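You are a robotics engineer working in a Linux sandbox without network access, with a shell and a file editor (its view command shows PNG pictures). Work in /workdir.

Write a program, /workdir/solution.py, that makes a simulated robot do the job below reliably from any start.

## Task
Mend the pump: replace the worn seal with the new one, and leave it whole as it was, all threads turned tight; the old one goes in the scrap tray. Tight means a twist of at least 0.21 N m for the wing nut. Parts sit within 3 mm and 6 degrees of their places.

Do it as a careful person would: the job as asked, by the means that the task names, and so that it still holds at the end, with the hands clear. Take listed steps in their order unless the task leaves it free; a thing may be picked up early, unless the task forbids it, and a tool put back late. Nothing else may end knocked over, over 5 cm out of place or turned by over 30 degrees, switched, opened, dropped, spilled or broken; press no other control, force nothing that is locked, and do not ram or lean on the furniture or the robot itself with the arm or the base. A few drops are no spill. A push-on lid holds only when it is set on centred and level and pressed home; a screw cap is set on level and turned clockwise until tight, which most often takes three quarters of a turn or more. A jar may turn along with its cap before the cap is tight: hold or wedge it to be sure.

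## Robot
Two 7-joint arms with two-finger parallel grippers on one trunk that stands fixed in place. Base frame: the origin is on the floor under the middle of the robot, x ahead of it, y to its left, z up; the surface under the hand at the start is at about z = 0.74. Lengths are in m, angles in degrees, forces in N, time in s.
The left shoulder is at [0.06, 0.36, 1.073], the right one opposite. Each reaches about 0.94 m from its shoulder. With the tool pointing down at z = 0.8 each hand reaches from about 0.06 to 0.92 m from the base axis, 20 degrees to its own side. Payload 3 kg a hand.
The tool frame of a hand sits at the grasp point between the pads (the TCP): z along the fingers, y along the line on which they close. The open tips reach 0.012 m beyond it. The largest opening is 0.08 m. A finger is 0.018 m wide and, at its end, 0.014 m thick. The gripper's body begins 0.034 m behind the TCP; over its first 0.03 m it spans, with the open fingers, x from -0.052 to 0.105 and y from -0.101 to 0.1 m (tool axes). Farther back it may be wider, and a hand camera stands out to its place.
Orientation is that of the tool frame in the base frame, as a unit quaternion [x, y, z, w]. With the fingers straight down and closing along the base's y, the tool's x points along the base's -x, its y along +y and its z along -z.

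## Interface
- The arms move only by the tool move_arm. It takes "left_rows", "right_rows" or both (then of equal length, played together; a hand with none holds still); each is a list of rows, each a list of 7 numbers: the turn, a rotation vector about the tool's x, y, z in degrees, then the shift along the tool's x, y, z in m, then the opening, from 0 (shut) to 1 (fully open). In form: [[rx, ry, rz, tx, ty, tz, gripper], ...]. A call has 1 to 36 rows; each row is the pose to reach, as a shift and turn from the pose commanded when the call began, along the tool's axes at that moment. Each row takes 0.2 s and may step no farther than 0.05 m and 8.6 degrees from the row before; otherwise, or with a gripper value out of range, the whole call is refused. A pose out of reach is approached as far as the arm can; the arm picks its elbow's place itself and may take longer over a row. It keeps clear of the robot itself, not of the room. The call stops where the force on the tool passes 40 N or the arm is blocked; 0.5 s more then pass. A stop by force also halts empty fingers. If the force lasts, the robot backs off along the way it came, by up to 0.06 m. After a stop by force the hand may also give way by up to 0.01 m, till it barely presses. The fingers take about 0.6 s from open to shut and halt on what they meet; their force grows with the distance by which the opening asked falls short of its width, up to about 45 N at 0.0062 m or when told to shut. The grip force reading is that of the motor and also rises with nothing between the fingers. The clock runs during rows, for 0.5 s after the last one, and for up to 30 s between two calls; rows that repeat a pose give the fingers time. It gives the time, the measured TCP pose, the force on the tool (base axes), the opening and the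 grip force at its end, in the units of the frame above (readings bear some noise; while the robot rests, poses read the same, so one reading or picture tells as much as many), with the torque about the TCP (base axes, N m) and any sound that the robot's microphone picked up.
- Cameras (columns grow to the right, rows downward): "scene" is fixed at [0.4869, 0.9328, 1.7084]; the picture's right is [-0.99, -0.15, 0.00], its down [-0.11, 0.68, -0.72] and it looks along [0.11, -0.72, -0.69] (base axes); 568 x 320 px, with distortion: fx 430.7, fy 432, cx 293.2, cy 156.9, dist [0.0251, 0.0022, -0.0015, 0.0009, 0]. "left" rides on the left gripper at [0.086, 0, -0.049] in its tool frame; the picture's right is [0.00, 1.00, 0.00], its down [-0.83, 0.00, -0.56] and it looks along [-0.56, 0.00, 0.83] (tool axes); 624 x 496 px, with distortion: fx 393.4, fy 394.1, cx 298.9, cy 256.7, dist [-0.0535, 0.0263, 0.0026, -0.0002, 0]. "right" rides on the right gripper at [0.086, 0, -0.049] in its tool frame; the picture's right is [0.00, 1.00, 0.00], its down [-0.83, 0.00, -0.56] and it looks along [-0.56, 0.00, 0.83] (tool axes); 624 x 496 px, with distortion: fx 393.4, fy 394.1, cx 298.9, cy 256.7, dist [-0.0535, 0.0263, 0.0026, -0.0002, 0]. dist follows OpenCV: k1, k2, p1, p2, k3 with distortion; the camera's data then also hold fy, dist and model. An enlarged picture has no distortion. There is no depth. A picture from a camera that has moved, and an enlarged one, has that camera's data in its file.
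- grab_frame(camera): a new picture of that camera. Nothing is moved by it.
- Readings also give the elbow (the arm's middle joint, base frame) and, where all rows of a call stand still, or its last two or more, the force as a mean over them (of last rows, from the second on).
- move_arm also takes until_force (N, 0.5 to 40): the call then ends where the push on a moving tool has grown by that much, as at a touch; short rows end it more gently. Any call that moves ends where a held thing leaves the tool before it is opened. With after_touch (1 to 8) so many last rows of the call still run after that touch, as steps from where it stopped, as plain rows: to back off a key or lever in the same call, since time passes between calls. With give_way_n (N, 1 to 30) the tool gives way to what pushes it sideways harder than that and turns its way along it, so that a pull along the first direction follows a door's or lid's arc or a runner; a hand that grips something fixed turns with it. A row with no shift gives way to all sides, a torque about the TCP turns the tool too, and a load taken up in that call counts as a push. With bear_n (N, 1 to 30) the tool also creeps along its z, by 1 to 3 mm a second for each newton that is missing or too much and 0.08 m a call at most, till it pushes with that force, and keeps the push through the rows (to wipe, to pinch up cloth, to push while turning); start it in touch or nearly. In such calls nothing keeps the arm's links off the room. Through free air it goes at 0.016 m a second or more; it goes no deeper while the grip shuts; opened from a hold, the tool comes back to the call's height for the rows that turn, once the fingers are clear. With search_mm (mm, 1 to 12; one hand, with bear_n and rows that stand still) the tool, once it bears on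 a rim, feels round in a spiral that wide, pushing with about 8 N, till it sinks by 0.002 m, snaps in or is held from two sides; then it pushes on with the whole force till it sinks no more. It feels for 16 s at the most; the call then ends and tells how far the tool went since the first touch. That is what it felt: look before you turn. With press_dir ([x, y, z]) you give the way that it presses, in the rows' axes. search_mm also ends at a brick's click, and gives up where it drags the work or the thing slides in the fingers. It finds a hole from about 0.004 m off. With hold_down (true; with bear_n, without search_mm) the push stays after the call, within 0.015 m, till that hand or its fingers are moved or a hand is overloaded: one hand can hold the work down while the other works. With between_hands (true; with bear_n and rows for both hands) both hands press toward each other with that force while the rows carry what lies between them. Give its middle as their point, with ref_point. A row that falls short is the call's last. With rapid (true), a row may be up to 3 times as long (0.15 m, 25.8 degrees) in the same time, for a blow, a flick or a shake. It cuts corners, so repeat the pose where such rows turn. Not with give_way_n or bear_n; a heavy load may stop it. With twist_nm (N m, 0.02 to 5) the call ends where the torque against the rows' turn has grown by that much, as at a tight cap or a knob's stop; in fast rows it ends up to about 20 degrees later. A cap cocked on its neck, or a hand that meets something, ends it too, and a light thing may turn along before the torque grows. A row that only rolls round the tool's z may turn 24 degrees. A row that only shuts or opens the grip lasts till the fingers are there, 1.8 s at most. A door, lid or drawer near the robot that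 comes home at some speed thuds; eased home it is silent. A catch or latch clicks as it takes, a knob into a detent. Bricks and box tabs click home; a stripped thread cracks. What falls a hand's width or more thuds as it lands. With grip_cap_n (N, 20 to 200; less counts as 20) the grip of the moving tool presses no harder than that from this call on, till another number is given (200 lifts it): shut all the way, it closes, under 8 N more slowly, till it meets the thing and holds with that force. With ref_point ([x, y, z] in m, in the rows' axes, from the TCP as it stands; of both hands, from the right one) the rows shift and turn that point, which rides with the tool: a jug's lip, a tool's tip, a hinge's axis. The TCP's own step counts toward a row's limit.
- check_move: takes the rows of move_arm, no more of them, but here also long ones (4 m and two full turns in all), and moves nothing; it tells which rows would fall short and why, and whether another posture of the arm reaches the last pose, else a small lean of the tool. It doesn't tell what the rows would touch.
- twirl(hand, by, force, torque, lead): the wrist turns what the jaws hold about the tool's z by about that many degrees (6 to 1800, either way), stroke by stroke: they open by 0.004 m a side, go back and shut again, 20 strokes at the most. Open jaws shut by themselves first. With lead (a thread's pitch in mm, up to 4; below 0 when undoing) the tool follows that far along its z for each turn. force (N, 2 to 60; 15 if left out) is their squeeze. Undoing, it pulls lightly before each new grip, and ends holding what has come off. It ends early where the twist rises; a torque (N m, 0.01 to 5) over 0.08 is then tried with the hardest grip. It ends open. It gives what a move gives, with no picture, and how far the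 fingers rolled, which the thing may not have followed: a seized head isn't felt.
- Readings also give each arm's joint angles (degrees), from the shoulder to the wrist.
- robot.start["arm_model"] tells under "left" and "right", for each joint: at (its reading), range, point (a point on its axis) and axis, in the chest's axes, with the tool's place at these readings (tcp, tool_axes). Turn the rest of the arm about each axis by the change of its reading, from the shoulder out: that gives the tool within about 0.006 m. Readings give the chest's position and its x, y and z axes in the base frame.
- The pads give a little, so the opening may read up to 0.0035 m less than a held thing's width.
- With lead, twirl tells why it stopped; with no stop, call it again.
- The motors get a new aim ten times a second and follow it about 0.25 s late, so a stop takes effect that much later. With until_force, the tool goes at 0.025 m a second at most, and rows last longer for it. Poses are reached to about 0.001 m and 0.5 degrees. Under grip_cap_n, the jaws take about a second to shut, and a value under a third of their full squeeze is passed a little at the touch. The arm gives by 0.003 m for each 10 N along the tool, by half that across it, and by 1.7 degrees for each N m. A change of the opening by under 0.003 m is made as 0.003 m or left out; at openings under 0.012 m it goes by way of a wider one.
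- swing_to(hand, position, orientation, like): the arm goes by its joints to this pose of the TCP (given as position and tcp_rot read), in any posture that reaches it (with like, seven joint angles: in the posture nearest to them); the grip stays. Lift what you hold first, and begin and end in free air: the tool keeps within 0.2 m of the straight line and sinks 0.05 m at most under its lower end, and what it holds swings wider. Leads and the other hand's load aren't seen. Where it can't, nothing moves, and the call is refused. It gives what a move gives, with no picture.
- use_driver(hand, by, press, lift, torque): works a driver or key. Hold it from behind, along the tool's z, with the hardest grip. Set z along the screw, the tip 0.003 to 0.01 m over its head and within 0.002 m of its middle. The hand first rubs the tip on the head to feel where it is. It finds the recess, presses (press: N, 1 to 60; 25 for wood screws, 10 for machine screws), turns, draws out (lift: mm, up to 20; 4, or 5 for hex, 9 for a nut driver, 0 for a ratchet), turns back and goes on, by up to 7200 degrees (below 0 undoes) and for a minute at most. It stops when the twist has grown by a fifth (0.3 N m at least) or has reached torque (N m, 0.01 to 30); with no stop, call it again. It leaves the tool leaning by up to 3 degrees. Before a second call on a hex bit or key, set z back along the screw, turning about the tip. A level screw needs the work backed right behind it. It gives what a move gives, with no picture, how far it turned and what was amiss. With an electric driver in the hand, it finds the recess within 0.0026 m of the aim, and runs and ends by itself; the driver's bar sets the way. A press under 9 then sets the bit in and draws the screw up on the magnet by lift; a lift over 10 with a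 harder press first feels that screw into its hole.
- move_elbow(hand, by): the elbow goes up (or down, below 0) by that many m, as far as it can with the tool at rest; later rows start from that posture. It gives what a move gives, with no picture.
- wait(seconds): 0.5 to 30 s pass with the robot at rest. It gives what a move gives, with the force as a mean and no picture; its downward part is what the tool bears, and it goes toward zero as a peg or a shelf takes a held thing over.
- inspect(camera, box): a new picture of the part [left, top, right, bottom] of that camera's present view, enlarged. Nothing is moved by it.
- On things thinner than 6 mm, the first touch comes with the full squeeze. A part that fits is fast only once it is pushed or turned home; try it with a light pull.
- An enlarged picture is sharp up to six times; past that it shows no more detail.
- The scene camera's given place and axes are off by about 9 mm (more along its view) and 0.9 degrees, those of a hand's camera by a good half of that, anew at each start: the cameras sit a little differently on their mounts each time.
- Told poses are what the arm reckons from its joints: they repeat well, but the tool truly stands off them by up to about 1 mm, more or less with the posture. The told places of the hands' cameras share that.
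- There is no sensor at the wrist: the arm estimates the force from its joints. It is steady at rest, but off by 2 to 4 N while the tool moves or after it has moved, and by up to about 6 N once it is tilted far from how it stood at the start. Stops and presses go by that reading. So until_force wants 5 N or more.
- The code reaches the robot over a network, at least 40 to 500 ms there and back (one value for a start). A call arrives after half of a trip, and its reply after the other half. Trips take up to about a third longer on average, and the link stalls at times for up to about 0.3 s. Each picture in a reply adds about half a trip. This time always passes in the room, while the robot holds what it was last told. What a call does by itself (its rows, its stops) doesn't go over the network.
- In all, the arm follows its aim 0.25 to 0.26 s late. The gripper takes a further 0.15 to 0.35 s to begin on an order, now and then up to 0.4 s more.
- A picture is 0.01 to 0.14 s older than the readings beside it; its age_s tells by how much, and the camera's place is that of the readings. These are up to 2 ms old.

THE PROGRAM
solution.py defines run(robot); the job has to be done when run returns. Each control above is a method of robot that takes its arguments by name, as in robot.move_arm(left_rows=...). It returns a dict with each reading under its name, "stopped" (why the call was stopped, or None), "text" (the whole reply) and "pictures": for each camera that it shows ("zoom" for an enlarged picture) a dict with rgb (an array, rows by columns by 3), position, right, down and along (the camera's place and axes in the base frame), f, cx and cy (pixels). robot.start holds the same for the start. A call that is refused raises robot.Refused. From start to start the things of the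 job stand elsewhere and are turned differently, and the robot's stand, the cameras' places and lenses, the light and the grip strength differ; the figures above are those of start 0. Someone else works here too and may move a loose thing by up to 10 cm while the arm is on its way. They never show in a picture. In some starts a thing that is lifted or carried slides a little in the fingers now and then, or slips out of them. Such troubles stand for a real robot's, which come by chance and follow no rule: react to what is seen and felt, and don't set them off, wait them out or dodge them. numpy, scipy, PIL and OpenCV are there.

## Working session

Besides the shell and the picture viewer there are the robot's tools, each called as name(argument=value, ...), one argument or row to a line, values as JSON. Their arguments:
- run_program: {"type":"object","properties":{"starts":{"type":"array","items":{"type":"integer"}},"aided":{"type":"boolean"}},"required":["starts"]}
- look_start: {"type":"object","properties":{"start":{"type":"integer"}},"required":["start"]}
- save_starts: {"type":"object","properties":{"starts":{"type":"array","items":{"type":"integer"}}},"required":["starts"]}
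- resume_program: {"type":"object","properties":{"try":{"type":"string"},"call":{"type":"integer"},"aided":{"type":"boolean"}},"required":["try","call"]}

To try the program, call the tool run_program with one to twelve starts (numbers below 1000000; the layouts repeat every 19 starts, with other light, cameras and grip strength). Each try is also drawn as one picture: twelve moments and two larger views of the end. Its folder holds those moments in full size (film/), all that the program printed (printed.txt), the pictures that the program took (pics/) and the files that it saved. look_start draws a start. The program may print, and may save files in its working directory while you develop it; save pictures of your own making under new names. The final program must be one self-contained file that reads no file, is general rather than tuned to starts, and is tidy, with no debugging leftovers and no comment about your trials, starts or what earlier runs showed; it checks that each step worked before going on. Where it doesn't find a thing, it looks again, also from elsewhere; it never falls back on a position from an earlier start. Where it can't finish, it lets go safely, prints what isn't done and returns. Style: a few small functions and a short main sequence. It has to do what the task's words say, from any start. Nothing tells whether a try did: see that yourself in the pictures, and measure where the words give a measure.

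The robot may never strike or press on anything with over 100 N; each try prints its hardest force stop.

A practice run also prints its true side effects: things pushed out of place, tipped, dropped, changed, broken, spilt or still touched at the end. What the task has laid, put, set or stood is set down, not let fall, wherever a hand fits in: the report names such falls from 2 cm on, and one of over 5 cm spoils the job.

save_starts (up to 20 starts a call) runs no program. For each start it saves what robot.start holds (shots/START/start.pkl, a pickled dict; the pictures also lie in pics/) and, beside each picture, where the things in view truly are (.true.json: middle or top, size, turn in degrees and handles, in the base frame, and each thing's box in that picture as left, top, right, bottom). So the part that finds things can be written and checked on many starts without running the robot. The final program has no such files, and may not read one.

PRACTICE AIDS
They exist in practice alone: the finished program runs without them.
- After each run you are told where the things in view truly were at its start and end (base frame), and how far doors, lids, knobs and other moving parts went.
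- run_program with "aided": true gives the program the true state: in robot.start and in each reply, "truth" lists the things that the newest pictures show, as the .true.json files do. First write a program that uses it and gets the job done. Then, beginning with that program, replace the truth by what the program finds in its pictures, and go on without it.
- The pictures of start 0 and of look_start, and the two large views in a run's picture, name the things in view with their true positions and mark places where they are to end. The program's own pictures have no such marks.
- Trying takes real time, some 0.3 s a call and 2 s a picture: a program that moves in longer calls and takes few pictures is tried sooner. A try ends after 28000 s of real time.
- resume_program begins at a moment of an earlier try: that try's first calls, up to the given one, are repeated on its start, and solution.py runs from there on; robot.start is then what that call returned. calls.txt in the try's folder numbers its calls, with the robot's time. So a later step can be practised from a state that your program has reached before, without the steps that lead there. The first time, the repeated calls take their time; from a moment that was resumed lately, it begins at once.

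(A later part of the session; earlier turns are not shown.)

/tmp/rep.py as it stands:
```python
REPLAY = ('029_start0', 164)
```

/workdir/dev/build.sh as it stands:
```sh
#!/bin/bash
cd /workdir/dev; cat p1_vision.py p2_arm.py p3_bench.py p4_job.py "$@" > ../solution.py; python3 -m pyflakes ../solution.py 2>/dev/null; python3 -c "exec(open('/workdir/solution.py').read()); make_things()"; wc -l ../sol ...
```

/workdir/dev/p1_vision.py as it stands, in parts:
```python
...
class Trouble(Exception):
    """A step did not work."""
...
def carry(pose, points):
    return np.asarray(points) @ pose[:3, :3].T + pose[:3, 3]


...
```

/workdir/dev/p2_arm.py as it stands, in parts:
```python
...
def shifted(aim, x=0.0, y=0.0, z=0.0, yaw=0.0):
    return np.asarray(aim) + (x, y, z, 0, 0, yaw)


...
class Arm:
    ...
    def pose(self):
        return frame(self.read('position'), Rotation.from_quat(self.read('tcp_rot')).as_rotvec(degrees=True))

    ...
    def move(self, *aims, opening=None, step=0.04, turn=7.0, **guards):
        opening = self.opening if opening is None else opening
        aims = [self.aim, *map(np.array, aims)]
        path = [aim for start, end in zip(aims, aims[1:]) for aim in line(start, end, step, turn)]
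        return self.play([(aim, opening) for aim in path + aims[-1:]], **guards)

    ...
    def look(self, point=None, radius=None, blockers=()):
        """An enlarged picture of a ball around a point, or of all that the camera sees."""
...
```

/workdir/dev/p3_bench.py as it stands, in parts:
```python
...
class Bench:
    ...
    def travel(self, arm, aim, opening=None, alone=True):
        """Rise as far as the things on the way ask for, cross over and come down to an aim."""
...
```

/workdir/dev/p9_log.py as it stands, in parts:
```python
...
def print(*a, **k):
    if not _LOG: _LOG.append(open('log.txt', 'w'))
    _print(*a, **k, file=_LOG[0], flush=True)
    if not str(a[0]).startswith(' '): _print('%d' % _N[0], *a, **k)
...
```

```bash
cd /workdir/runs; sed -n '/pull_off_seal/,$p' 033_start11/log.txt | cut -c1-200 | sed 's/  */ /g' | grep -v "swing err" | cut -c1-170
```

```text
 155 462s l move<travel<pull_off_seal n15 [ 0.4499 -0. 0.92 ] [ -0.2 0. -90.2] F [0.4, 1.2, -1.8] Tz -0.01 gap 0.0179 
 156 466s l move<pull_off_seal<mend n14 [0.4501 0.0005 0.9201] [-90. -0. -90.] F [1.5, 2.3, -1.9] Tz -0.43 gap 0.0179 
 157 473s r move<travel<pull_off_seal n32 [ 0.4495 -0.1365 0.9205] [90. -0. 90.] F [-4.8, 0.7, -1.8] Tz -0.83 gap 0.048 
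 158 475s r move<settle<pull_off_seal n4 [ 0.4497 -0.0546 0.9206] [90. -0. 90.] F [-7.0, -0.5, -3.0] Tz -1.26 gap 0.048 
 160 478s r move<lower<pull_off_seal n7 [ 0.4502 -0.037 0.9212] [90. -0. 90.] F [-6.4, -0.4, -3.2] Tz -1.1 gap 0.048 
 161 479s r grip<pull_off_seal<mend n2 [ 0.4502 -0.0371 0.9212] [90. -0. 90.] F [-6.3, -0.3, -3.2] Tz -1.09 gap 0.0218 
 162 481s r move<pull_off_seal<mend n6 [ 0.4498 -0.0512 0.921 ] [90. -0. 90.] F [-7.0, -1.9, -3.0] Tz -1.16 gap 0.0218 
 163 486s r move<pull_off_seal<mend n22 [ 0.4501 -0.2001 0.9205] [ 0.1 0.1 59.9] F [-2.1, 0.6, 1.1] Tz 0.13 gap 0.0218 
 164 490s l move<pull_off_seal<mend n14 [0.4502 0.0001 0.9198] [ -0.2 0.2 -90.2] F [0.3, 0.9, -0.3] Tz 0.01 gap 0.0179 
 165 494s l move<travel<approach n16 [ 0.5043 -0.0098 0.8114] [ 0.2 -0. -17.4] F [0.6, -0.1, 0.1] Tz -0.01 gap 0.0179 
 166 495s l move<set_down<park n2 [ 0.5043 -0.0097 0.7743] [ 0.1 -0. -17.4] F [-2.8, 1.3, -0.8] Tz 0.06 gap 0.0179 
 167 497s l move<lower<set_down n8 [ 0.5041 -0.0099 0.7618] [ 0.2 -0. -17.4] F [0.0, -0.4, 1.8] Tz -0.08 gap 0.0179 
 168 498s l grip<let_go<set_down n2 [ 0.504 -0.0099 0.7609] [ 0.2 -0. -17.4] F [-0.5, 1.5, 1.7] Tz -0.05 gap 0.029 
 169 500s l move<let_go<set_down n3 [ 0.5046 -0.0099 0.8115] [ 0.2 -0. -17.4] F [-1.2, -0.3, 0.3] Tz -0.01 gap 0.029 
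 170 504s l move<travel<travel n21 [0.3595 0.4201 1.0799] [-0.1 0.1 0.1] F [-0.1, 0.1, 1.3] Tz -0.03 gap 0.029 
 171 507s r move<travel<approach n10 [ 0.6021 -0.1088 0.8091] [-0.1 -0.1 42.2] F [-0.4, 0.1, -0.5] Tz 0.01 gap 0.0218 
 172 spot tray span 0.015 agree 0.45 [ 0.6002 -0.1089 0.7401] yaw -14.2 moved [-2.2 0.5 0. ]
 173 509s r move<set_down<scrap n2 [ 0.602 -0.1094 0.7717] [-0.1 -0.1 42.3] F [-2.2, 1.9, 1.2] Tz 0.06 gap 0.0218 
 174 511s r move<lower<set_down n8 [ 0.6022 -0.1086 0.7591] [ 0. -0.1 42.2] F [-1.8, 1.1, 1.7] Tz 0.12 gap 0.0218 
 175 513s r grip<let_go<set_down n2 [ 0.6022 -0.1086 0.7591] [-0.1 -0.1 42.2] F [-1.7, 1.1, 1.7] Tz 0.11 gap 0.0339 
 176 514s r move<let_go<set_down n3 [ 0.602 -0.1095 0.8093] [ 0. -0.1 42.2] F [-3.7, 0.8, 0.4] Tz 0.05 gap 0.0339 
 177 spot worn seal span 0.008 agree 0.71 [ 0.6012 -0.1115 0.7441] yaw 42.2 moved [-1. -2.9 0. ]
 178 519s r move<travel<travel n19 [ 0.3596 -0.4203 1.0799] [ 0. 0. -0.2] F [-1.8, 1.9, 2.5] Tz -0.01 gap 0.0339 
 179 524s l move<travel<take n19 [0.6573 0.1563 0.8051] [ 0. 0.1 -20.1] F [0.2, 0.7, -0.9] Tz 0.1 gap 0.033 
 180 spot new seal span 0.008 agree 0.79 [0.6569 0.1569 0.7401] yaw 0.0 moved [-0.6 0.9 0. ]
 181 526s l move<settle<take n2 [0.6571 0.1568 0.7777] [ 0. 0.1 -20.1] F [-0.6, 1.2, 1.5] Tz 0.0 gap 0.033 
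 183 529s l move<lower<take n9 [0.6569 0.1568 0.756 ] [ 0. 0.1 -20.1] F [0.4, -0.1, 1.3] Tz -0.04 gap 0.033 
 184 530s l grip<take<pick n2 [0.6568 0.1568 0.7561] [ 0. 0.1 -20.1] F [0.5, -0.1, 1.4] Tz -0.04 gap 0.0227 
 185 spot new seal span 0.004 agree 0.58 [0.6569 0.1567 0.7401] yaw 0.0 moved [-0. -0.2 0. ]
 186 532s l move<pick<bring n2 [0.6574 0.1573 0.7859] [ 0. 0.1 -20.1] F [1.1, 1.2, 1.4] Tz -0.13 gap 0.0227 
 187 534s l move<travel<bring n9 [0.725 0.0098 0.8548] [ 0. 0.1 -20.1] F [1.3, 1.6, 1.3] Tz -0.05 gap 0.0227 
 188 535s l move<settle<bring n2 [0.7251 0.0098 0.8548] [ 0. 0.1 -20.1] F [1.4, 1.6, 1.3] Tz -0.04 gap 0.0227 
 in hand: 0.52 -> 0.72 slid 0.40 mm [ 4.0411 -1.1732 -1.9458] [-0.0992 -0.495 -0.0015]
 191 541s l move<lower<slide_on n18 [0.7255 0.01 0.8051] [ 0. 0.1 -20.1] F [-0.4, 0.6, 3.4] Tz -0.06 gap 0.0227 
 192 542s l move<slide_on<persist n2 [0.7255 0.01 0.8051] [ 0. 0.1 -20.1] F [-1.5, 1.3, 6.9] Tz -0.06 gap 0.0227 
 193 543s l move<slide_on<persist n2 [0.7254 0.01 0.8051] [ 0. 0.1 -20.1] F [0.6, 0.1, 1.3] Tz -0.07 gap 0.0227 
 194 544s l grip<let_go<slide_on n2 [0.7255 0.0101 0.8051] [ 0. 0.1 -20.1] F [0.7, 0.2, 0.9] Tz -0.06 gap 0.0337 
 195 545s l move<let_go<slide_on n3 [0.7251 0.01 0.8548] [ 0. 0.1 -20.1] F [-0.6, 0.4, 1.5] Tz 0.0 gap 0.0337 
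 196 547s l move<travel<see_on_pump n4 [0.7252 0.0101 0.8548] [ 0. 0.1 -20.1] F [-0.6, 0.4, 1.4] Tz 0.0 gap 0.0337 
 197 spot new seal span 0.004 agree 0.81 [0.7258 0.0102 0.7891] yaw 0.1 moved [0.5 0.4 0. ]
 198 550s l move<travel<take n10 [ 0.5046 -0.0103 0.8114] [ -0.1 0. -17.7] F [0.5, 0.3, 1.9] Tz -0.03 gap 0.0287 
 199 spot impeller span 0.008 agree 0.64 [ 0.5039 -0.01 0.7401] yaw 1.2 moved [-0.9 0.2 0. ]
 200 552s l move<settle<take n2 [ 0.5041 -0.0096 0.7838] [ -0.1 0. -18.6] F [0.1, 2.1, 0.6] Tz -0.01 gap 0.0287 
 202 555s l move<lower<take n9 [ 0.5041 -0.0095 0.7615] [ -0.1 0. -18.6] F [0.3, 0.4, 0.9] Tz 0.13 gap 0.0287 
 203 557s l grip<take<pick n2 [ 0.5041 -0.0095 0.7615] [ -0.1 0. -18.6] F [0.2, 1.1, 1.0] Tz 0.12 gap 0.0181 
 204 spot impeller span 0.004 agree 0.63 [ 0.5053 -0.01 0.7401] yaw 0.4 moved [1.3 0. 0. ]
 205 558s l move<pick<bring n2 [ 0.5037 -0.0103 0.7912] [ -0.1 0. -18.6] F [-0.7, 1.4, -0.3] Tz -0.11 gap 0.0181 
 206 561s l move<travel<bring n10 [0.7241 0.0109 0.8607] [ -0.1 0. -19.2] F [1.0, 0.2, 0.9] Tz 0.09 gap 0.0181 
 207 562s l move<settle<bring n2 [0.7244 0.0105 0.8602] [ -0.1 0. -19.2] F [-0.1, 0.9, -1.8] Tz 0.12 gap 0.0181 
 in hand: 0.59 -> 0.66 slid 0.16 mm [ 0.4181 0.1566 -0.318 ] [ 0.2726 -0.2765 0.0748]
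 210 566s l move<lower<slide_on n14 [0.7252 0.0097 0.8245] [ -0.2 -0.2 -19.1] F [5.5, -1.1, 1.3] Tz 0.05 gap 0.0181 
 211 568s l move<slide_on<persist n2 [0.7252 0.0097 0.8242] [ -0.2 -0.2 -19.1] F [4.2, -0.4, 3.2] Tz 0.05 gap 0.0181 
 212 569s l move<slide_on<persist n2 [0.7252 0.0097 0.8242] [ -0.1 -0.1 -19.1] F [6.6, -1.8, -1.4] Tz 0.05 gap 0.0181 
 213 570s l grip<let_go<slide_on n2 [0.7252 0.0098 0.8241] [ -0.1 0. -19.1] F [0.7, 0.8, 1.2] Tz 0.04 gap 0.0291 
 214 572s l move<let_go<slide_on n3 [0.724 0.0104 0.8746] [ -0.1 0. -19.2] F [1.6, 0.4, 0.2] Tz 0.09 gap 0.0291 
 215 573s l move<travel<see_on_pump n4 [0.7248 0.0099 0.8747] [ -0.1 0. -20. ] F [-0.8, 0.7, 0.2] Tz 0.06 gap 0.0291 
 216 spot impeller span 0.004 agree 0.59 [0.7256 0.0095 0.8031] yaw -0.4 moved [ 0.4 -0.3 0. ]
 217 577s l move<travel<take n11 [0.5053 0.1703 0.8048] [ -0.1 0. -20. ] F [0.4, 0.6, 1.6] Tz -0.01 gap 0.0291 
 218 spot retainer span 0.008 agree 0.79 [0.5047 0.1701 0.7401] yaw 0.1 moved [-0.5 0.4 0. ]
 219 578s l move<settle<take n2 [0.5045 0.17 0.7769] [ -0.1 0. -20. ] F [-0.8, 1.1, 0.6] Tz 0.04 gap 0.0291 
 221 582s l move<lower<take n9 [0.5047 0.1704 0.7548] [ -0.1 0. -20. ] F [0.4, 1.4, 1.1] Tz -0.05 gap 0.0291 
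 222 583s l grip<take<pick n2 [0.5048 0.1703 0.7549] [ -0.1 0. -20. ] F [0.4, 1.4, 1.2] Tz -0.04 gap 0.0165 
 223 spot retainer span 0.004 agree 0.58 [0.5052 0.1702 0.7401] yaw 0.1 moved [0.5 0.1 0. ]
 224 584s l move<pick<bring n2 [0.5048 0.1701 0.7846] [ -0.1 0. -20. ] F [-0.2, 1.2, 2.4] Tz -0.06 gap 0.0165 
 225 587s l move<travel<bring n11 [0.7247 0.0094 0.8491] [ -0.1 0. -20. ] F [1.2, 0.4, -0.3] Tz -0.1 gap 0.0165 
 226 588s l move<settle<bring n2 [0.7246 0.0096 0.8491] [ -0.1 0. -20. ] F [1.3, 0.3, -0.2] Tz -0.09 gap 0.0165 
 in hand: 0.53 -> 0.59 slid 0.05 mm [ 0.4247 -0.1042 -0.2715] [-0.1598 -0.5447 -0.0001]
 229 592s l move<lower<press_on n7 [0.7253 0.0098 0.838 ] [ -0.1 0. -20. ] F [-0.6, 0.1, 3.4] Tz 0.0 gap 0.0165 
 230 593s l move<press_on<persist n4 [0.7257 0.0096 0.8379] [ -0.1 -0.1 -20. ] F [-3.1, 0.4, 12.2] Tz 0.0 gap 0.0165 
 231 594s l move<press_on<persist n2 [0.7257 0.0096 0.8378] [ -0.2 -0.2 -20. ] F [-2.1, 1.4, 13.4] Tz -0.01 gap 0.0165 
 232 595s l move<press_on<persist n2 [0.7256 0.0096 0.8378] [ -0.2 -0.2 -20. ] F [-3.8, 2.3, 16.8] Tz -0.02 gap 0.0165 
 233 596s l move<press_on<persist n2 [0.7256 0.0096 0.8377] [ -0.3 -0.3 -20. ] F [-4.6, 2.7, 18.5] Tz -0.01 gap 0.0165 
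 234 597s l move<press_on<persist n2 [0.7252 0.0097 0.8367] [ -0.2 -0.3 -20. ] F [-7.7, 4.5, 22.2] Tz 0.05 gap 0.0165 snap 
 235 598s l comes_along<press_on<persist n2 [0.7253 0.0098 0.8369] [ 0.1 0.1 -20. ] F [5.0, -2.0, -7.5] Tz 0.05 gap 0.0165 
 236 599s l move<press_on<persist n2 [0.7252 0.0098 0.8369] [ 0.1 -0.1 -20. ] F [0.1, 0.6, 0.4] Tz 0.0 gap 0.0165 
 237 600s l grip<let_go<press_on n2 [0.7252 0.0099 0.8368] [ 0.1 -0.1 -20. ] F [0.9, 1.1, 1.0] Tz 0.01 gap 0.0285 
 238 602s l move<let_go<press_on n3 [0.7248 0.0098 0.8873] [ 0.2 -0.2 -20. ] F [0.8, 0.4, 0.5] Tz -0.08 gap 0.0285 
 239 606s l move<travel<take n12 [0.7448 0.3102 0.8402] [ -0. -0.1 -20.1] F [-1.0, 0.8, -0.3] Tz 0.01 gap 0.0445 
 240 spot casing span 0.008 agree 0.68 [0.7455 0.3102 0.7401] yaw -0.5 moved [0.4 0.1 0. ]
 241 608s l move<settle<take n2 [0.7451 0.3097 0.8113] [ 0. 0.2 -20.6] F [-0.7, 2.3, 0.7] Tz 0.12 gap 0.0445 
 243 611s l move<lower<take n9 [0.7452 0.3103 0.7902] [ 0. 0.1 -20.6] F [-1.7, 1.9, 0.6] Tz 0.08 gap 0.0445 
 244 613s l grip<take<pick n2 [0.7452 0.3103 0.7902] [ 0. 0.1 -20.6] F [-0.7, 1.0, 2.6] Tz 0.11 gap 0.0326 
 245 spot casing span 0.004 agree 0.69 [0.7452 0.3103 0.7401] yaw -0.8 moved [-0.3 0. 0. ]
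 246 615s l move<pick<bring n2 [0.7453 0.3105 0.8197] [ 0. 0.1 -20.6] F [0.6, 0.5, -5.9] Tz -0.18 gap 0.0325 
 247 619s l move<travel<bring n12 [0.725 0.0093 0.8886] [ 0.2 0.1 -19.8] F [0.0, -0.2, -5.7] Tz -0.05 gap 0.0325 
 248 620s l move<settle<bring n2 [0.725 0.0095 0.8886] [ 0.2 0.1 -19.8] F [-0.1, -0.4, -5.7] Tz -0.05 gap 0.0325 
 in hand: 0.56 -> 0.56 slid 0.31 mm [ 0.1776 -0.2367 -0.2063] [-0.1149 -0.4948 -0.7549]
 251 625s l move<lower<slide_on n17 [0.7254 0.0097 0.8423] [ 0. 0. -19.6] F [-1.8, 1.3, -1.9] Tz 0.04 gap 0.0324 
 252 626s l move<slide_on<persist n2 [0.7255 0.0096 0.8423] [ 0. 0. -19.5] F [-0.4, 1.3, 2.4] Tz 0.23 gap 0.0324 
 253 627s l move<slide_on<persist n2 [0.7253 0.0097 0.8423] [ 0. 0.1 -19.6] F [1.4, -0.3, -4.2] Tz 0.23 gap 0.0324 
 254 628s l grip<let_go<slide_on n2 [0.7253 0.0097 0.8424] [ 0. 0.1 -19.6] F [-0.3, 2.1, 0.5] Tz 0.08 gap 0.0454 
 255 630s l move<let_go<slide_on n3 [0.7248 0.0101 0.8924] [ 0. 0.1 -19.6] F [0.7, 0.1, -0.1] Tz 0.05 gap 0.0454 
 256 631s l move<travel<see_on_pump n4 [0.7248 0.0101 0.8922] [ 0. 0.1 -20.1] F [-0.5, 0.8, -0.7] Tz 0.0 gap 0.0454 
 257 spot casing span 0.004 agree 0.59 [0.7252 0.0099 0.7921] yaw -0.6 moved [-0.1 0.1 0. ]
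 258 636s l move<travel<take n10 [0.5456 0.05 0.804 ] [ 0.1 -0.1 -14.9] F [0.0, 1.2, 2.4] Tz 0.03 gap 0.0164 
 259 spot wing nut 3 span 0.008 agree 0.59 [0.546 0.0501 0.7401] yaw -13.4 moved [0.3 0.6 0. ]
 260 637s l move<settle<take n2 [0.546 0.0505 0.776 ] [ 0.1 -0.2 -13.4] F [0.1, 2.1, 1.0] Tz 0.02 gap 0.0164 
 262 641s l move<lower<take n9 [0.5462 0.0498 0.7539] [ 0.1 -0.2 -13.4] F [0.2, 2.0, 0.8] Tz 0.1 gap 0.0164 
 263 642s l grip<take<pick n2 [0.5462 0.0498 0.7539] [ 0.1 -0.2 -13.4] F [0.1, 2.0, 0.8] Tz 0.11 gap 0.0111 
 264 spot wing nut 3 span 0.004 agree 0.54 [0.5466 0.0495 0.7401] yaw -13.9 moved [ 0.6 -0.6 0. ]
 265 644s l move<pick<bring n2 [0.5461 0.0505 0.7843] [ 0.1 -0.2 -13.4] F [1.1, 2.1, -1.0] Tz 0.09 gap 0.0111 
 266 647s l move<travel<bring n12 [0.7753 0.01 0.8447] [-0.1 -0.1 0.3] F [-0.5, -0.5, -0.6] Tz -0.12 gap 0.0111 
 267 648s l move<settle<bring n2 [0.7753 0.01 0.8451] [-0.1 -0.1 0.3] F [0.1, -0.7, 0.2] Tz -0.1 gap 0.0111 
 in hand: 0.42 -> 0.44 slid 0.17 mm [-2.1224 -0.4989 1.1808] [-1.536 0.137 -0.0387]
 270 651s l move<lower<screw_on n5 [0.7759 0.01 0.838 ] [ 0. -0.2 0.3] F [-0.2, 0.7, 0.4] Tz 0.08 gap 0.0111 
 271 654s l comes_along<screw_on<persist n9 [0.7764 0.01 0.8375] [ -0.1 -0.3 -179.2] F [7.2, -3.3, -7.3] Tz 0.02 gap 0.0111 
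 272 658s l screw_on<persist<mend n15 [0.7762 0.0097 0.8374] [ 0. -0.3 0.6] F [1.0, -2.2, -0.8] Tz -0.05 gap 0.0111 
 273 660s l screw_on<persist<mend n8 [0.7766 0.0097 0.8369] [ 0.1 -0.3 -179.5] F [-1.6, -1.4, 2.1] Tz 0.01 gap 0.0111 
 274 665s l screw_on<persist<mend n15 [0.7759 0.0097 0.8375] [ 0.1 -0.1 0.6] F [1.3, -1.3, 0.3] Tz 0.03 gap 0.0111 
 275 668s l screw_on<persist<mend n8 [0.7765 0.0099 0.8371] [ 0.1 -0.3 -179.9] F [6.9, -3.2, 1.6] Tz 0.08 gap 0.0111 
 276 672s l screw_on<persist<mend n15 [0.7759 0.0099 0.8371] [ 0.1 -0.1 0.6] F [1.3, 0.3, -0.1] Tz 0.02 gap 0.0111 
 277 674s l screw_on<persist<mend n8 [0.7765 0.0099 0.8365] [ 0. -0.2 -179.8] F [7.7, -2.9, 0.7] Tz -0.15 gap 0.0111 
 278 679s l screw_on<persist<mend n15 [0.7757 0.0098 0.8361] [-0.1 -0.3 0.5] F [0.5, -1.0, 0.7] Tz 0.03 gap 0.0111 
 279 681s l screw_on<persist<mend n8 [0.7766 0.01 0.8357] [ 0.1 -0.5 -179.9] F [8.1, -1.3, 1.3] Tz -0.06 gap 0.0111 
 280 686s l screw_on<persist<mend n15 [0.7755 0.0099 0.8358] [-0.1 -0.2 0.5] F [2.1, -1.2, 0.1] Tz -0.11 gap 0.0111 
 281 690s l screw_on<persist<mend n8 [0.777 0.0099 0.8355] [ 0. -0.1 -179.8] F [5.4, -2.6, 0.6] Tz -0.05 gap 0.0111 
 282 694s l screw_on<persist<mend n15 [0.7756 0.0098 0.8353] [ 0. -0.2 0.7] F [0.5, -1.1, 1.0] Tz 0.07 gap 0.0111 
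 283 696s l screw_on<persist<mend n8 [0.7766 0.0098 0.8349] [ 0.1 -0.6 -179.8] F [5.5, -1.6, 0.4] Tz 0.01 gap 0.0111 
 284 701s l screw_on<persist<mend n15 [0.7761 0.01 0.835 ] [0.2 0. 0.5] F [1.2, -1.0, 0.2] Tz 0.03 gap 0.0111 
 285 703s l screw_on<persist<mend n8 [0.7764 0.01 0.8345] [ 0.2 -0.5 -179.8] F [0.1, 1.3, 2.3] Tz -0.01 gap 0.0111 
 286 708s l screw_on<persist<mend n15 [0.7754 0.0098 0.8342] [ 0. -0.1 0.5] F [0.2, -1.8, 2.2] Tz -0.05 gap 0.0111 
 287 711s l screw_on<persist<mend n8 [0.7769 0.01 0.8337] [ 0.1 -0.3 -179.8] F [6.3, -1.5, -0.2] Tz 0.01 gap 0.0111 
 288 715s l screw_on<persist<mend n15 [0.7755 0.01 0.8333] [ 0.1 -0.1 0.5] F [2.6, -1.9, 0.6] Tz 0.06 gap 0.0111 
 289 718s l screw_on<persist<mend n8 [0.7766 0.0097 0.8328] [ -0.1 -0.3 -179.9] F [6.9, -3.2, 0.2] Tz 0.09 gap 0.0111 
 290 722s l screw_on<persist<mend n15 [0.7758 0.0099 0.8331] [-0.1 -0.2 0.6] F [1.2, 0.4, 1.3] Tz -0.05 gap 0.0111 
 291 725s l screw_on<persist<mend n8 [0.7766 0.0098 0.8323] [ 0. -0.3 -179.7] F [8.5, -2.8, 1.6] Tz 0.04 gap 0.0111 
 292 729s l screw_on<persist<mend n15 [0.7757 0.0097 0.8325] [ 0.1 -0.3 0.6] F [2.3, -2.4, 0.2] Tz -0.03 gap 0.0111 
 293 732s l screw_on<persist<mend n8 [0.7766 0.0098 0.832 ] [ 0. -0.2 -179.7] F [7.0, -1.2, 0.8] Tz 0.15 gap 0.0111 
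 294 736s l screw_on<persist<mend n15 [0.7754 0.0099 0.8318] [ 0.1 -0.3 0.6] F [1.9, -1.4, -0.2] Tz 0.06 gap 0.0111 
 295 737s l screw_on<persist<mend n8 [0.7755 0.0101 0.8318] [ -0.1 -0.3 -19.6] F [0.3, 1.4, -1.2] Tz 0.13 gap 0.0114 stopped in row 3 (left hand): the torque grew by the 
 296 739s l grip<let_go<screw_on n2 [0.7755 0.0101 0.8318] [ -0. -0.2 -20.3] F [0.1, 2.2, -1.8] Tz -0.06 gap 0.0163 
 297 740s l move<let_go<screw_on n3 [0.7754 0.0101 0.8816] [ -0.1 -0.3 -20.3] F [1.6, 2.5, 3.1] Tz -0.13 gap 0.0163 
 298 742s l move<travel<see_on_pump n4 [0.7757 0.0102 0.8827] [ -0.1 -0.3 -20.7] F [0.7, 0.8, 1.1] Tz -0.18 gap 0.0163 
 299 spot wing nut 3 span 0.004 agree 0.51 [0.776 0.0101 0.8181] yaw -16.0 moved [-0.3 0.3 0. ]
 300 744s l move<travel<tighten n4 [0.7758 0.01 0.8588] [ 0.1 -0. -16.8] F [-0.6, 1.3, -0.4] Tz 0.01 gap 0.0163 
 301 745s l move<settle<tighten n2 [0.776 0.0098 0.8595] [ 0.1 -0. -16.8] F [-1.8, 1.2, 1.2] Tz 0.02 gap 0.0163 
 303 748s l move<lower<tighten n8 [0.776 0.01 0.8395] [ 0.1 -0. -16. ] F [0.3, 0.6, 2.3] Tz 0.13 gap 0.0163 
 304 749s l grip<tighten<screw_on n2 [0.776 0.01 0.8397] [ 0.1 -0. -16. ] F [0.3, 0.9, 2.6] Tz 0.16 gap 0.0049 
 305 750s l move<tighten<screw_on n2 [0.7759 0.0101 0.8406] [ 0.1 -0.1 -20.1] F [-2.1, 2.5, 4.1] Tz 0.33 gap 0.0022 
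 306 751s l move<tighten<screw_on n2 [0.7759 0.0101 0.8406] [ 0.1 -0.1 -25. ] F [-1.6, 1.5, 4.1] Tz 0.43 gap 0.0022 
 307 752s l move<tighten<screw_on n2 [0.7758 0.0101 0.8406] [ 0.1 -0.3 -30.3] F [1.3, -0.6, 3.0] Tz 0.53 gap 0.0023 
 308 754s l move<tighten<screw_on n2 [0.7759 0.0102 0.8406] [ -0.1 -0.1 -34.9] F [1.6, -1.4, 2.6] Tz 0.54 gap 0.0026 
 309 754s l move<tighten<screw_on n2 [0.7757 0.0102 0.8406] [ -0.1 0. -39.6] F [-1.8, 0.6, 4.9] Tz 0.72 gap 0.0029 
 310 756s l grip<let_go<tighten n2 [0.7753 0.0101 0.84 ] [ -0.1 0. -41. ] F [0.1, 0.5, 0.7] Tz 0.0 gap 0.0168 
 311 757s l move<let_go<tighten n3 [0.7759 0.0103 0.8897] [ -0.1 0. -41. ] F [0.9, 0.6, 0.9] Tz -0.02 gap 0.0168 
 312 760s l move<travel<take n12 [0.5855 0.19 0.8043] [ 0. 0. -15.2] F [0.8, 1.4, 0.0] Tz -0.04 gap 0.0168 
 313 spot wing nut 2 span 0.008 agree 0.56 [0.5852 0.1901 0.7401] yaw 166.0 moved [0.2 0.2 0. ]
 314 762s l move<settle<take n2 [0.5846 0.1903 0.776 ] [ -0. -0.1 -14.3] F [1.2, 1.2, 0.7] Tz 0.03 gap 0.0168 
 316 766s l move<lower<take n9 [0.5853 0.19 0.7539] [ -0. -0.1 -14.3] F [-0.3, 0.7, 1.2] Tz -0.03 gap 0.0168 
 317 767s l grip<take<pick n2 [0.5854 0.19 0.7539] [ -0. -0.1 -14.3] F [-0.3, 0.6, 1.2] Tz -0.01 gap 0.0111 
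 318 spot wing nut 2 span 0.004 agree 0.46 [0.5856 0.1898 0.7401] yaw 166.1 moved [ 0.4 -0.2 0. ]
 319 768s l move<pick<bring n2 [0.5846 0.1904 0.7841] [ -0. -0.1 -14.3] F [-0.7, 0.5, 0.0] Tz -0.07 gap 0.0111 
 320 773s l move<travel<bring n17 [ 0.7033 -0.0367 0.8448] [-0.1 -0.2 64.3] F [-0.3, 2.0, 0.6] Tz -0.04 gap 0.0111 
 321 774s l move<settle<bring n2 [ 0.7035 -0.0365 0.8452] [ 0.1 -0.1 64.7] F [-0.2, -0.3, 1.1] Tz -0.04 gap 0.0111 
 in hand: 0.53 -> 0.58 slid 0.08 mm [ 0.3748 -0.0311 0.1523] [ 0.4785 -0.2233 0.4072]
 324 777s l move<lower<screw_on n5 [ 0.7035 -0.0363 0.8381] [ 0.1 -0.1 64.7] F [2.3, 0.6, 1.3] Tz 0.08 gap 0.0111 
 325 779s l comes_along<screw_on<persist n9 [ 0.7036 -0.0363 0.8376] [ -0.1 0.1 -114.7] F [3.2, -2.7, -8.9] Tz -0.03 gap 0.0111 
 326 784s l screw_on<persist<mend n15 [ 0.7034 -0.0364 0.8382] [ 0.2 -0. 64.7] F [1.6, 0.3, 1.2] Tz -0.01 gap 0.0111 
 327 786s l screw_on<persist<mend n8 [ 0.7036 -0.0361 0.8377] [ 0. -0.3 -115.4] F [0.5, 1.4, 0.6] Tz 0.01 gap 0.0111 
 328 791s l screw_on<persist<mend n15 [ 0.7037 -0.036 0.8375] [ 0.1 -0.4 64.8] F [1.6, 0.8, 0.9] Tz 0.04 gap 0.0111 
 329 793s l screw_on<persist<mend n8 [ 0.7034 -0.0368 0.8369] [ 0.1 -0.4 -115.4] F [0.0, 0.1, 1.2] Tz -0.08 gap 0.0111 
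 330 798s l screw_on<persist<mend n15 [ 0.7033 -0.0368 0.8365] [ 0. 0.2 64.8] F [3.4, -1.0, -0.8] Tz -0.19 gap 0.0111 
 331 802s l screw_on<persist<mend n8 [ 0.7037 -0.0359 0.8358] [ 0.1 -0.2 -106.5] F [-1.2, 0.7, 0.9] Tz 0.05 gap 0.0111 stopped in row 8 (left hand): the torque grew by th
 332 803s l grip<let_go<screw_on n2 [ 0.7037 -0.0359 0.8359] [ 0.1 -0.2 -106.5] F [-1.1, 0.8, 0.9] Tz 0.02 gap 0.0161 
 333 804s l move<let_go<screw_on n3 [ 0.7038 -0.036 0.886 ] [ 0.1 -0.2 -106.5] F [-0.2, 0.7, 0.5] Tz -0.03 gap 0.0161 
 334 806s l move<travel<see_on_pump n4 [ 0.7036 -0.0364 0.8818] [ 0.2 -0.1 -100.3] F [0.6, 0.0, -0.4] Tz 0.12 gap 0.0161 
 335 spot wing nut 2 span 0.004 agree 0.47 [ 0.7036 -0.0404 0.8181] yaw -106.3 moved [-0.2 -4. 0. ]
Not finished: the wing nut 2 is not down on the casing
 336 812s l move<travel<run n22 [0.3601 0.4196 1.0804] [0.1 0.1 0. ] F [-1.3, 2.1, 1.3] Tz 0.1 gap 0.0161 
 337 813s r move<travel<run n4 [ 0.3603 -0.4202 1.0796] [ 0. 0. -0.2] F [-2.4, 0.6, 0.3] Tz -0.01 gap 0.0339 
```

View /workdir/runs/033_start4/film.png

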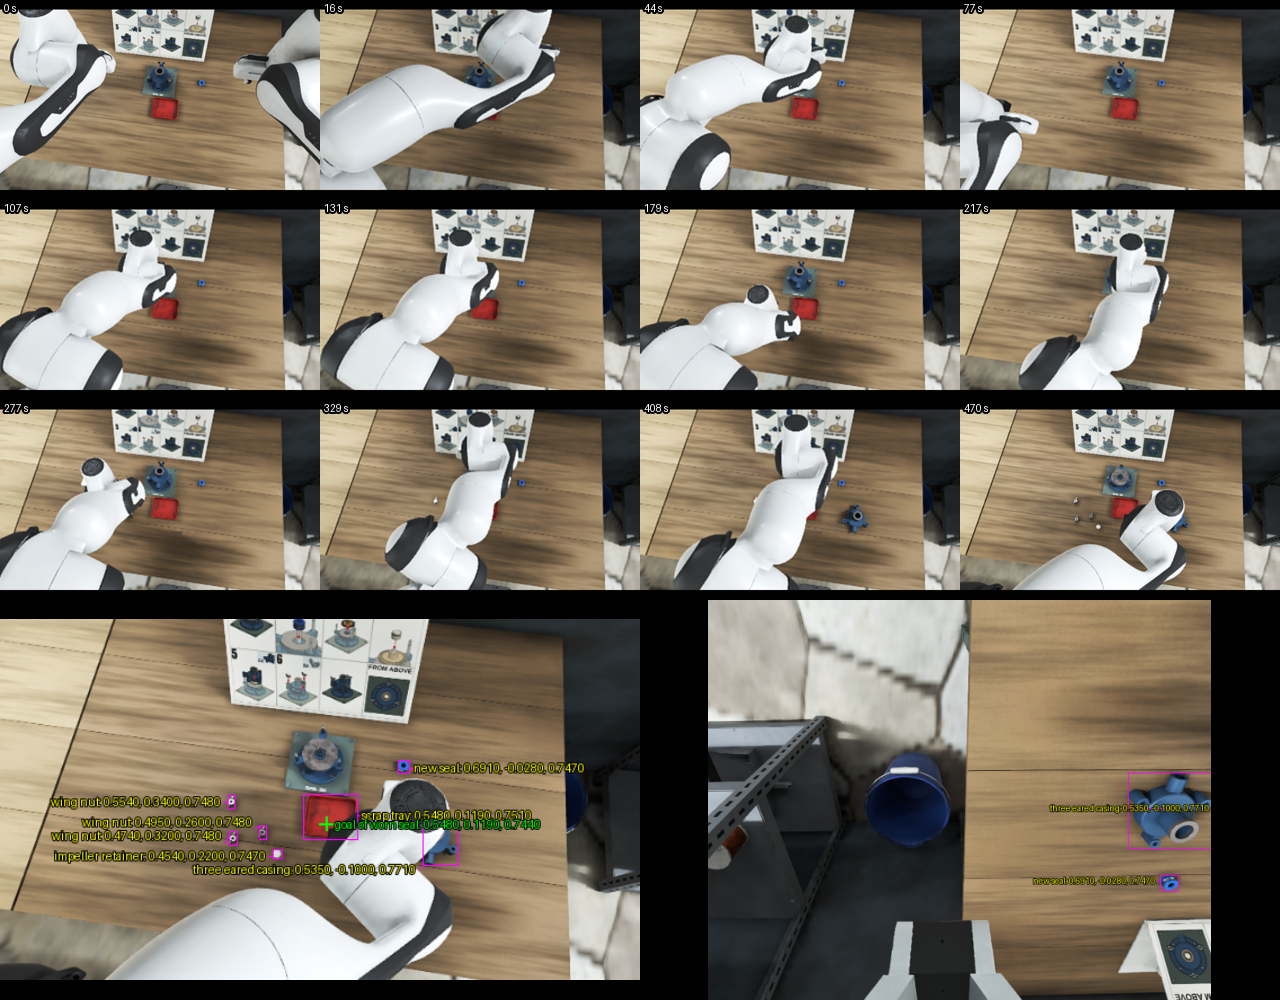

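```bash
cd /workdir/runs; ls 033_start4 033_start4/film; cat ../dev/x3.py; grep -n "" 033_start4/calls.txt | sed -n '150,165p' | cut -c1-200
```

```text
033_start4:
calls.txt
film
film.png
log.pkl
log.txt
pics
printed.txt
solution.py

033_start4/film:
00_0s.png
01_16s.png
02_44s.png
03_77s.png
04_107s.png
05_131s.png
06_179s.png
07_217s.png
08_277s.png
09_329s.png
10_408s.png
11_470s.png

def run(robot):
    a = Arm(robot, 'left')
    print({k: v for k, v in robot.check_move(left_rows=[[0,0,0,0.05,0,0.1,1],[0,30,0,0.05,0,0.2,1]]).items() if k != 'pictures'})
    print({k: v for k, v in robot.check_move(left_rows=[[0,0,0,0.05,0,0.1,1],[0,0,0,-0.5,0,0.2,1],[0,0,200,0,0,0.2,1]]).items() if k != 'pictures'})
    a.move([.62, .11, 1.02, 0, -25, 0]); a.look(np.array([.88, .12, .87]), .2)
    a.move([.53, -.064, .80, 0, 0, 0]); a.look(np.array([.571, -.064, .747]), .02)
    a.move([.571, -.064, .78, 0, -25, 0]); a.look(np.array([.571, -.064, .747]), .02)
150:150 429.5 s swing_to
151:151 431.9 s move_arm
152:152 433.2 s move_arm
153:153 433.3 s inspect
154:154 436.3 s move_arm
155:155 439.9 s move_arm
156:156 443.3 s move_arm
157:157 450.6 s move_arm
158:158 452.0 s move_arm
159:159 452.8 s swing_to
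160:160 454.7 s move_arm
161:161 456.5 s move_arm
162:162 458.2 s move_arm
163:163 463.2 s move_arm
164:164 466.6 s move_arm
165:165 470.1 s move_arm
```

```bash
cd /workdir/dev; cat > x4.py <<'E'

def pull_off_seal(bench, seal):
    left, right = bench.left, bench.right
    rb = left.robot.robot.robot
    def rep(tag):
        r = rb.grab_frame(camera='right'); t = {x['name']: x for x in r['truth']}
        s, i = t.get('worn seal'), t.get('vaned impeller')
        print(tag, 't=%.0f' % left.reply['clock'], left.reply.get('heard'), s and (s['centre'], s.get('tilt'), s.get('yaw')), i and (i['centre'], i.get('tilt')), s and carry(np.linalg.inv(left.pose()), s['centre']) * 1000)
    bench.travel(left, np.array([0.42, 0, bench.height + 0.075, 0, 0, -90]))
    right.move([0.42, -0.2, 0.9, 0, 0, 90]); right.move([0.42, -0.13, 0.81, 30, 0, 90]); right.move([0.42, -0.11, 0.80, 60, 0, 90], opening=0.08)
    right.look(left.aim[:3] - (0, 0, .02), .04)
    rep('arrived')
    for k in range(2):
        left.reply = rb.wait(seconds=15); rep('waited')
    left.move(shifted(left.aim, z=.02))
    for lean in range(10, 91, 10):
        left.move(left.aim * (1, 1, 1, 0, 0, 1) + (0, 0, max(0, lean - 50) * .0004, -lean, 0, 0)); rep('lean %d' % lean)
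        left.reply = rb.wait(seconds=4); rep('   wait'[3:])
        if lean in (50, 80): right.look(left.aim[:3] - (0, .01, .01), .04)
    raise Trouble('end')
E
echo "REPLAY = ('033_start4', 154)" > /tmp/rep.py; ./build.sh p9_log.py /tmp/rep.py x4.py
```

```text
1034 ../solution.py
```

resume_program(
  try="runs/033_start4",
  call=154,
  aided=true,
)

```text
start 4: the program ran to its end; ended at 570 s after 50 calls; force stops 0; side effects: ps impeller is still touched; picture: runs/034_start4/film.png
truly, at the start (base frame, m): new seal middle [0.691, -0.028, 0.747], turned 32.0 degrees; three eared casing middle [0.676, 0.16, 0.823], turned -90.0 degrees; impeller retainer middle [0.675, 0.16, 0.828], turned -90.0 degrees; wing nut middle [0.726, 0.16, 0.826], turned -90.0 degrees; wing nut middle [0.653, 0.206, 0.826], turned -90.0 degrees; wing nut middle [0.653, 0.114, 0.826], turned -90.0 degrees; scrap top [0.548, 0.119, 0.744], turned 92.0 degrees; scrap tray middle [0.548, 0.119, 0.751], turned 92.0 degrees
truly, at the end (base frame, m): new seal middle [0.691, -0.028, 0.747], turned 32.0 degrees; vaned impeller middle [0.42, -0.012, 0.875], turned -180.0 degrees; three eared casing middle [0.535, -0.1, 0.771], turned -92.0 degrees; wing nut middle [0.474, 0.32, 0.748], turned -15.0 degrees; wing nut middle [0.495, 0.26, 0.748], turned -15.0 degrees; wing nut middle [0.554, 0.34, 0.748], turned -14.0 degrees; worn seal middle [0.675, 0.16, 0.796], turned -79.0 degrees; scrap top [0.548, 0.119, 0.744], turned 92.0 degrees; scrap tray middle [0.548, 0.119, 0.751], turned 92.0 degrees
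159 arrived t=470 None ([0.675, 0.16, 0.796], 0, -79.0) ([0.42, 0.0, 0.802], 0) [159.1258 255.9531  17.5047]
159 waited t=493 None ([0.675, 0.16, 0.796], 0, -79.0) ([0.42, 0.0, 0.802], 0) [159.0261 255.8528  17.505 ]
159 waited t=508 None ([0.675, 0.16, 0.796], 0, -79.0) ([0.42, 0.0, 0.802], 0) [159.0261 255.8528  17.505 ]
161 lean 10 t=511 None ([0.675, 0.16, 0.796], 0, -79.0) ([0.42, -0.002, 0.823], 10) [164.1734 254.9632  12.4192]
161 wait t=515 None ([0.675, 0.16, 0.796], 0, -79.0) ([0.42, -0.002, 0.823], 10) [163.9887 255.0649  10.5346]
162 lean 20 t=516 None ([0.675, 0.16, 0.796], 0, -79.0) ([0.42, -0.004, 0.823], 20) [163.6895 254.0823 -18.2956]
162 wait t=521 None ([0.675, 0.16, 0.796], 0, -79.0) ([0.42, -0.004, 0.823], 20) [163.7837 254.1821 -18.3297]
163 lean 30 t=522 None ([0.675, 0.16, 0.796], 0, -79.0) ([0.42, -0.006, 0.824], 30) [158.1264 254.8669 -47.4592]
163 wait t=527 None ([0.675, 0.16, 0.796], 0, -79.0) ([0.42, -0.006, 0.824], 30) [158.3463 254.6209 -47.7087]
164 lean 40 t=528 None ([0.675, 0.16, 0.796], 0, -79.0) ([0.419, -0.008, 0.825], 40) [147.9653 255.2454 -72.4715]
164 wait t=533 None ([0.675, 0.16, 0.796], 0, -79.0) ([0.42, -0.008, 0.825], 40) [147.9653 255.2454 -72.4715]
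165 lean 50 t=534 None ([0.675, 0.16, 0.796], 0, -79.0) ([0.42, -0.009, 0.827], 50) [132.0351 254.8254 -98.4144]
165 wait t=539 None ([0.675, 0.16, 0.796], 0, -79.0) ([0.42, -0.009, 0.827], 50) [132.3778 254.9719 -97.9953]
167 lean 60 t=540 None ([0.675, 0.16, 0.796], 0, -79.0) ([0.42, -0.01, 0.833], 60) [ 117.5051  254.9338 -116.8232]
167 wait t=545 None ([0.675, 0.16, 0.796], 0, -79.0) ([0.42, -0.01, 0.833], 60) [ 117.4842  255.2195 -116.3561]
168 lean 70 t=546 None ([0.675, 0.16, 0.796], 0, -79.0) ([0.42, -0.011, 0.843], 70) [ 102.8211  254.5176 -133.0689]
168 wait t=551 None ([0.675, 0.16, 0.796], 0, -79.0) ([0.42, -0.011, 0.843], 70) [ 103.063   254.8142 -132.5534]
169 lean 80 t=552 None ([0.675, 0.16, 0.796], 0, -79.0) ([0.42, -0.012, 0.857], 80) [  89.8894  255.0532 -145.8867]
169 wait t=557 None ([0.675, 0.16, 0.796], 0, -79.0) ([0.42, -0.012, 0.857], 80) [  89.9879  255.053  -145.8696]
171 lean 90 t=558 None ([0.675, 0.16, 0.796], 0, -79.0) ([0.42, -0.012, 0.875], 90) [  79.1     255.7368 -158.6783]
171 wait t=563 None ([0.675, 0.16, 0.796], 0, -79.0) ([0.42, -0.012, 0.875], 90) [  78.9     255.9372 -158.7775]
171 Not finished: end
```

```bash
cd /workdir/runs; python3 - <<'E'
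import cv2, numpy as np
ims=[]
for r,f in (('033_start4','11_470s.png'),('034_start4',None),('033_start9',None)):
    import glob
    f=sorted(glob.glob(r+'/film/*'))[-1]; im=cv2.imread(f); print(f, im.shape)
    ims.append(cv2.resize(im,None,fx=2,fy=2,interpolation=cv2.INTER_CUBIC))
cv2.imwrite('/tmp/m.png', np.vstack(ims))
E
grep -v '^  ' 034_start4/log.txt | head -3; grep -c . 034_start4/calls.txt; sed -n '150,160p' 034_start4/calls.txt; tail -3 034_start4/printed.txt | cut -c1-200
```

```text
033_start4/film/11_470s.png (400, 640, 3)
034_start4/film/11_570s.png (400, 640, 3)
033_start9/film/11_486s.png (400, 640, 3)
arrived t=470 None ([0.675, 0.16, 0.796], 0, -79.0) ([0.42, 0.0, 0.802], 0) [159.1258 255.9531  17.5047]
waited t=493 None ([0.675, 0.16, 0.796], 0, -79.0) ([0.42, 0.0, 0.802], 0) [159.0261 255.8528  17.505 ]
waited t=508 None ([0.675, 0.16, 0.796], 0, -79.0) ([0.42, 0.0, 0.802], 0) [159.0261 255.8528  17.505 ]
204
150 429.5 s swing_to
151 431.9 s move_arm
152 433.2 s move_arm
153 433.3 s inspect
154 436.3 s move_arm
155 469.9 s move_arm
156 473.2 s move_arm
157 475.2 s move_arm
158 476.9 s move_arm
159 477.0 s inspect
160 477.1 s grab_frame
171 lean 90 t=558 None ([0.675, 0.16, 0.796], 0, -79.0) ([0.42, -0.012, 0.875], 90) [  79.1     255.7368 -158.6783]
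171 wait t=563 None ([0.675, 0.16, 0.796], 0, -79.0) ([0.42, -0.012, 0.875], 90) [  78.9     255.9372 -158.7775]
171 Not finished: end
```

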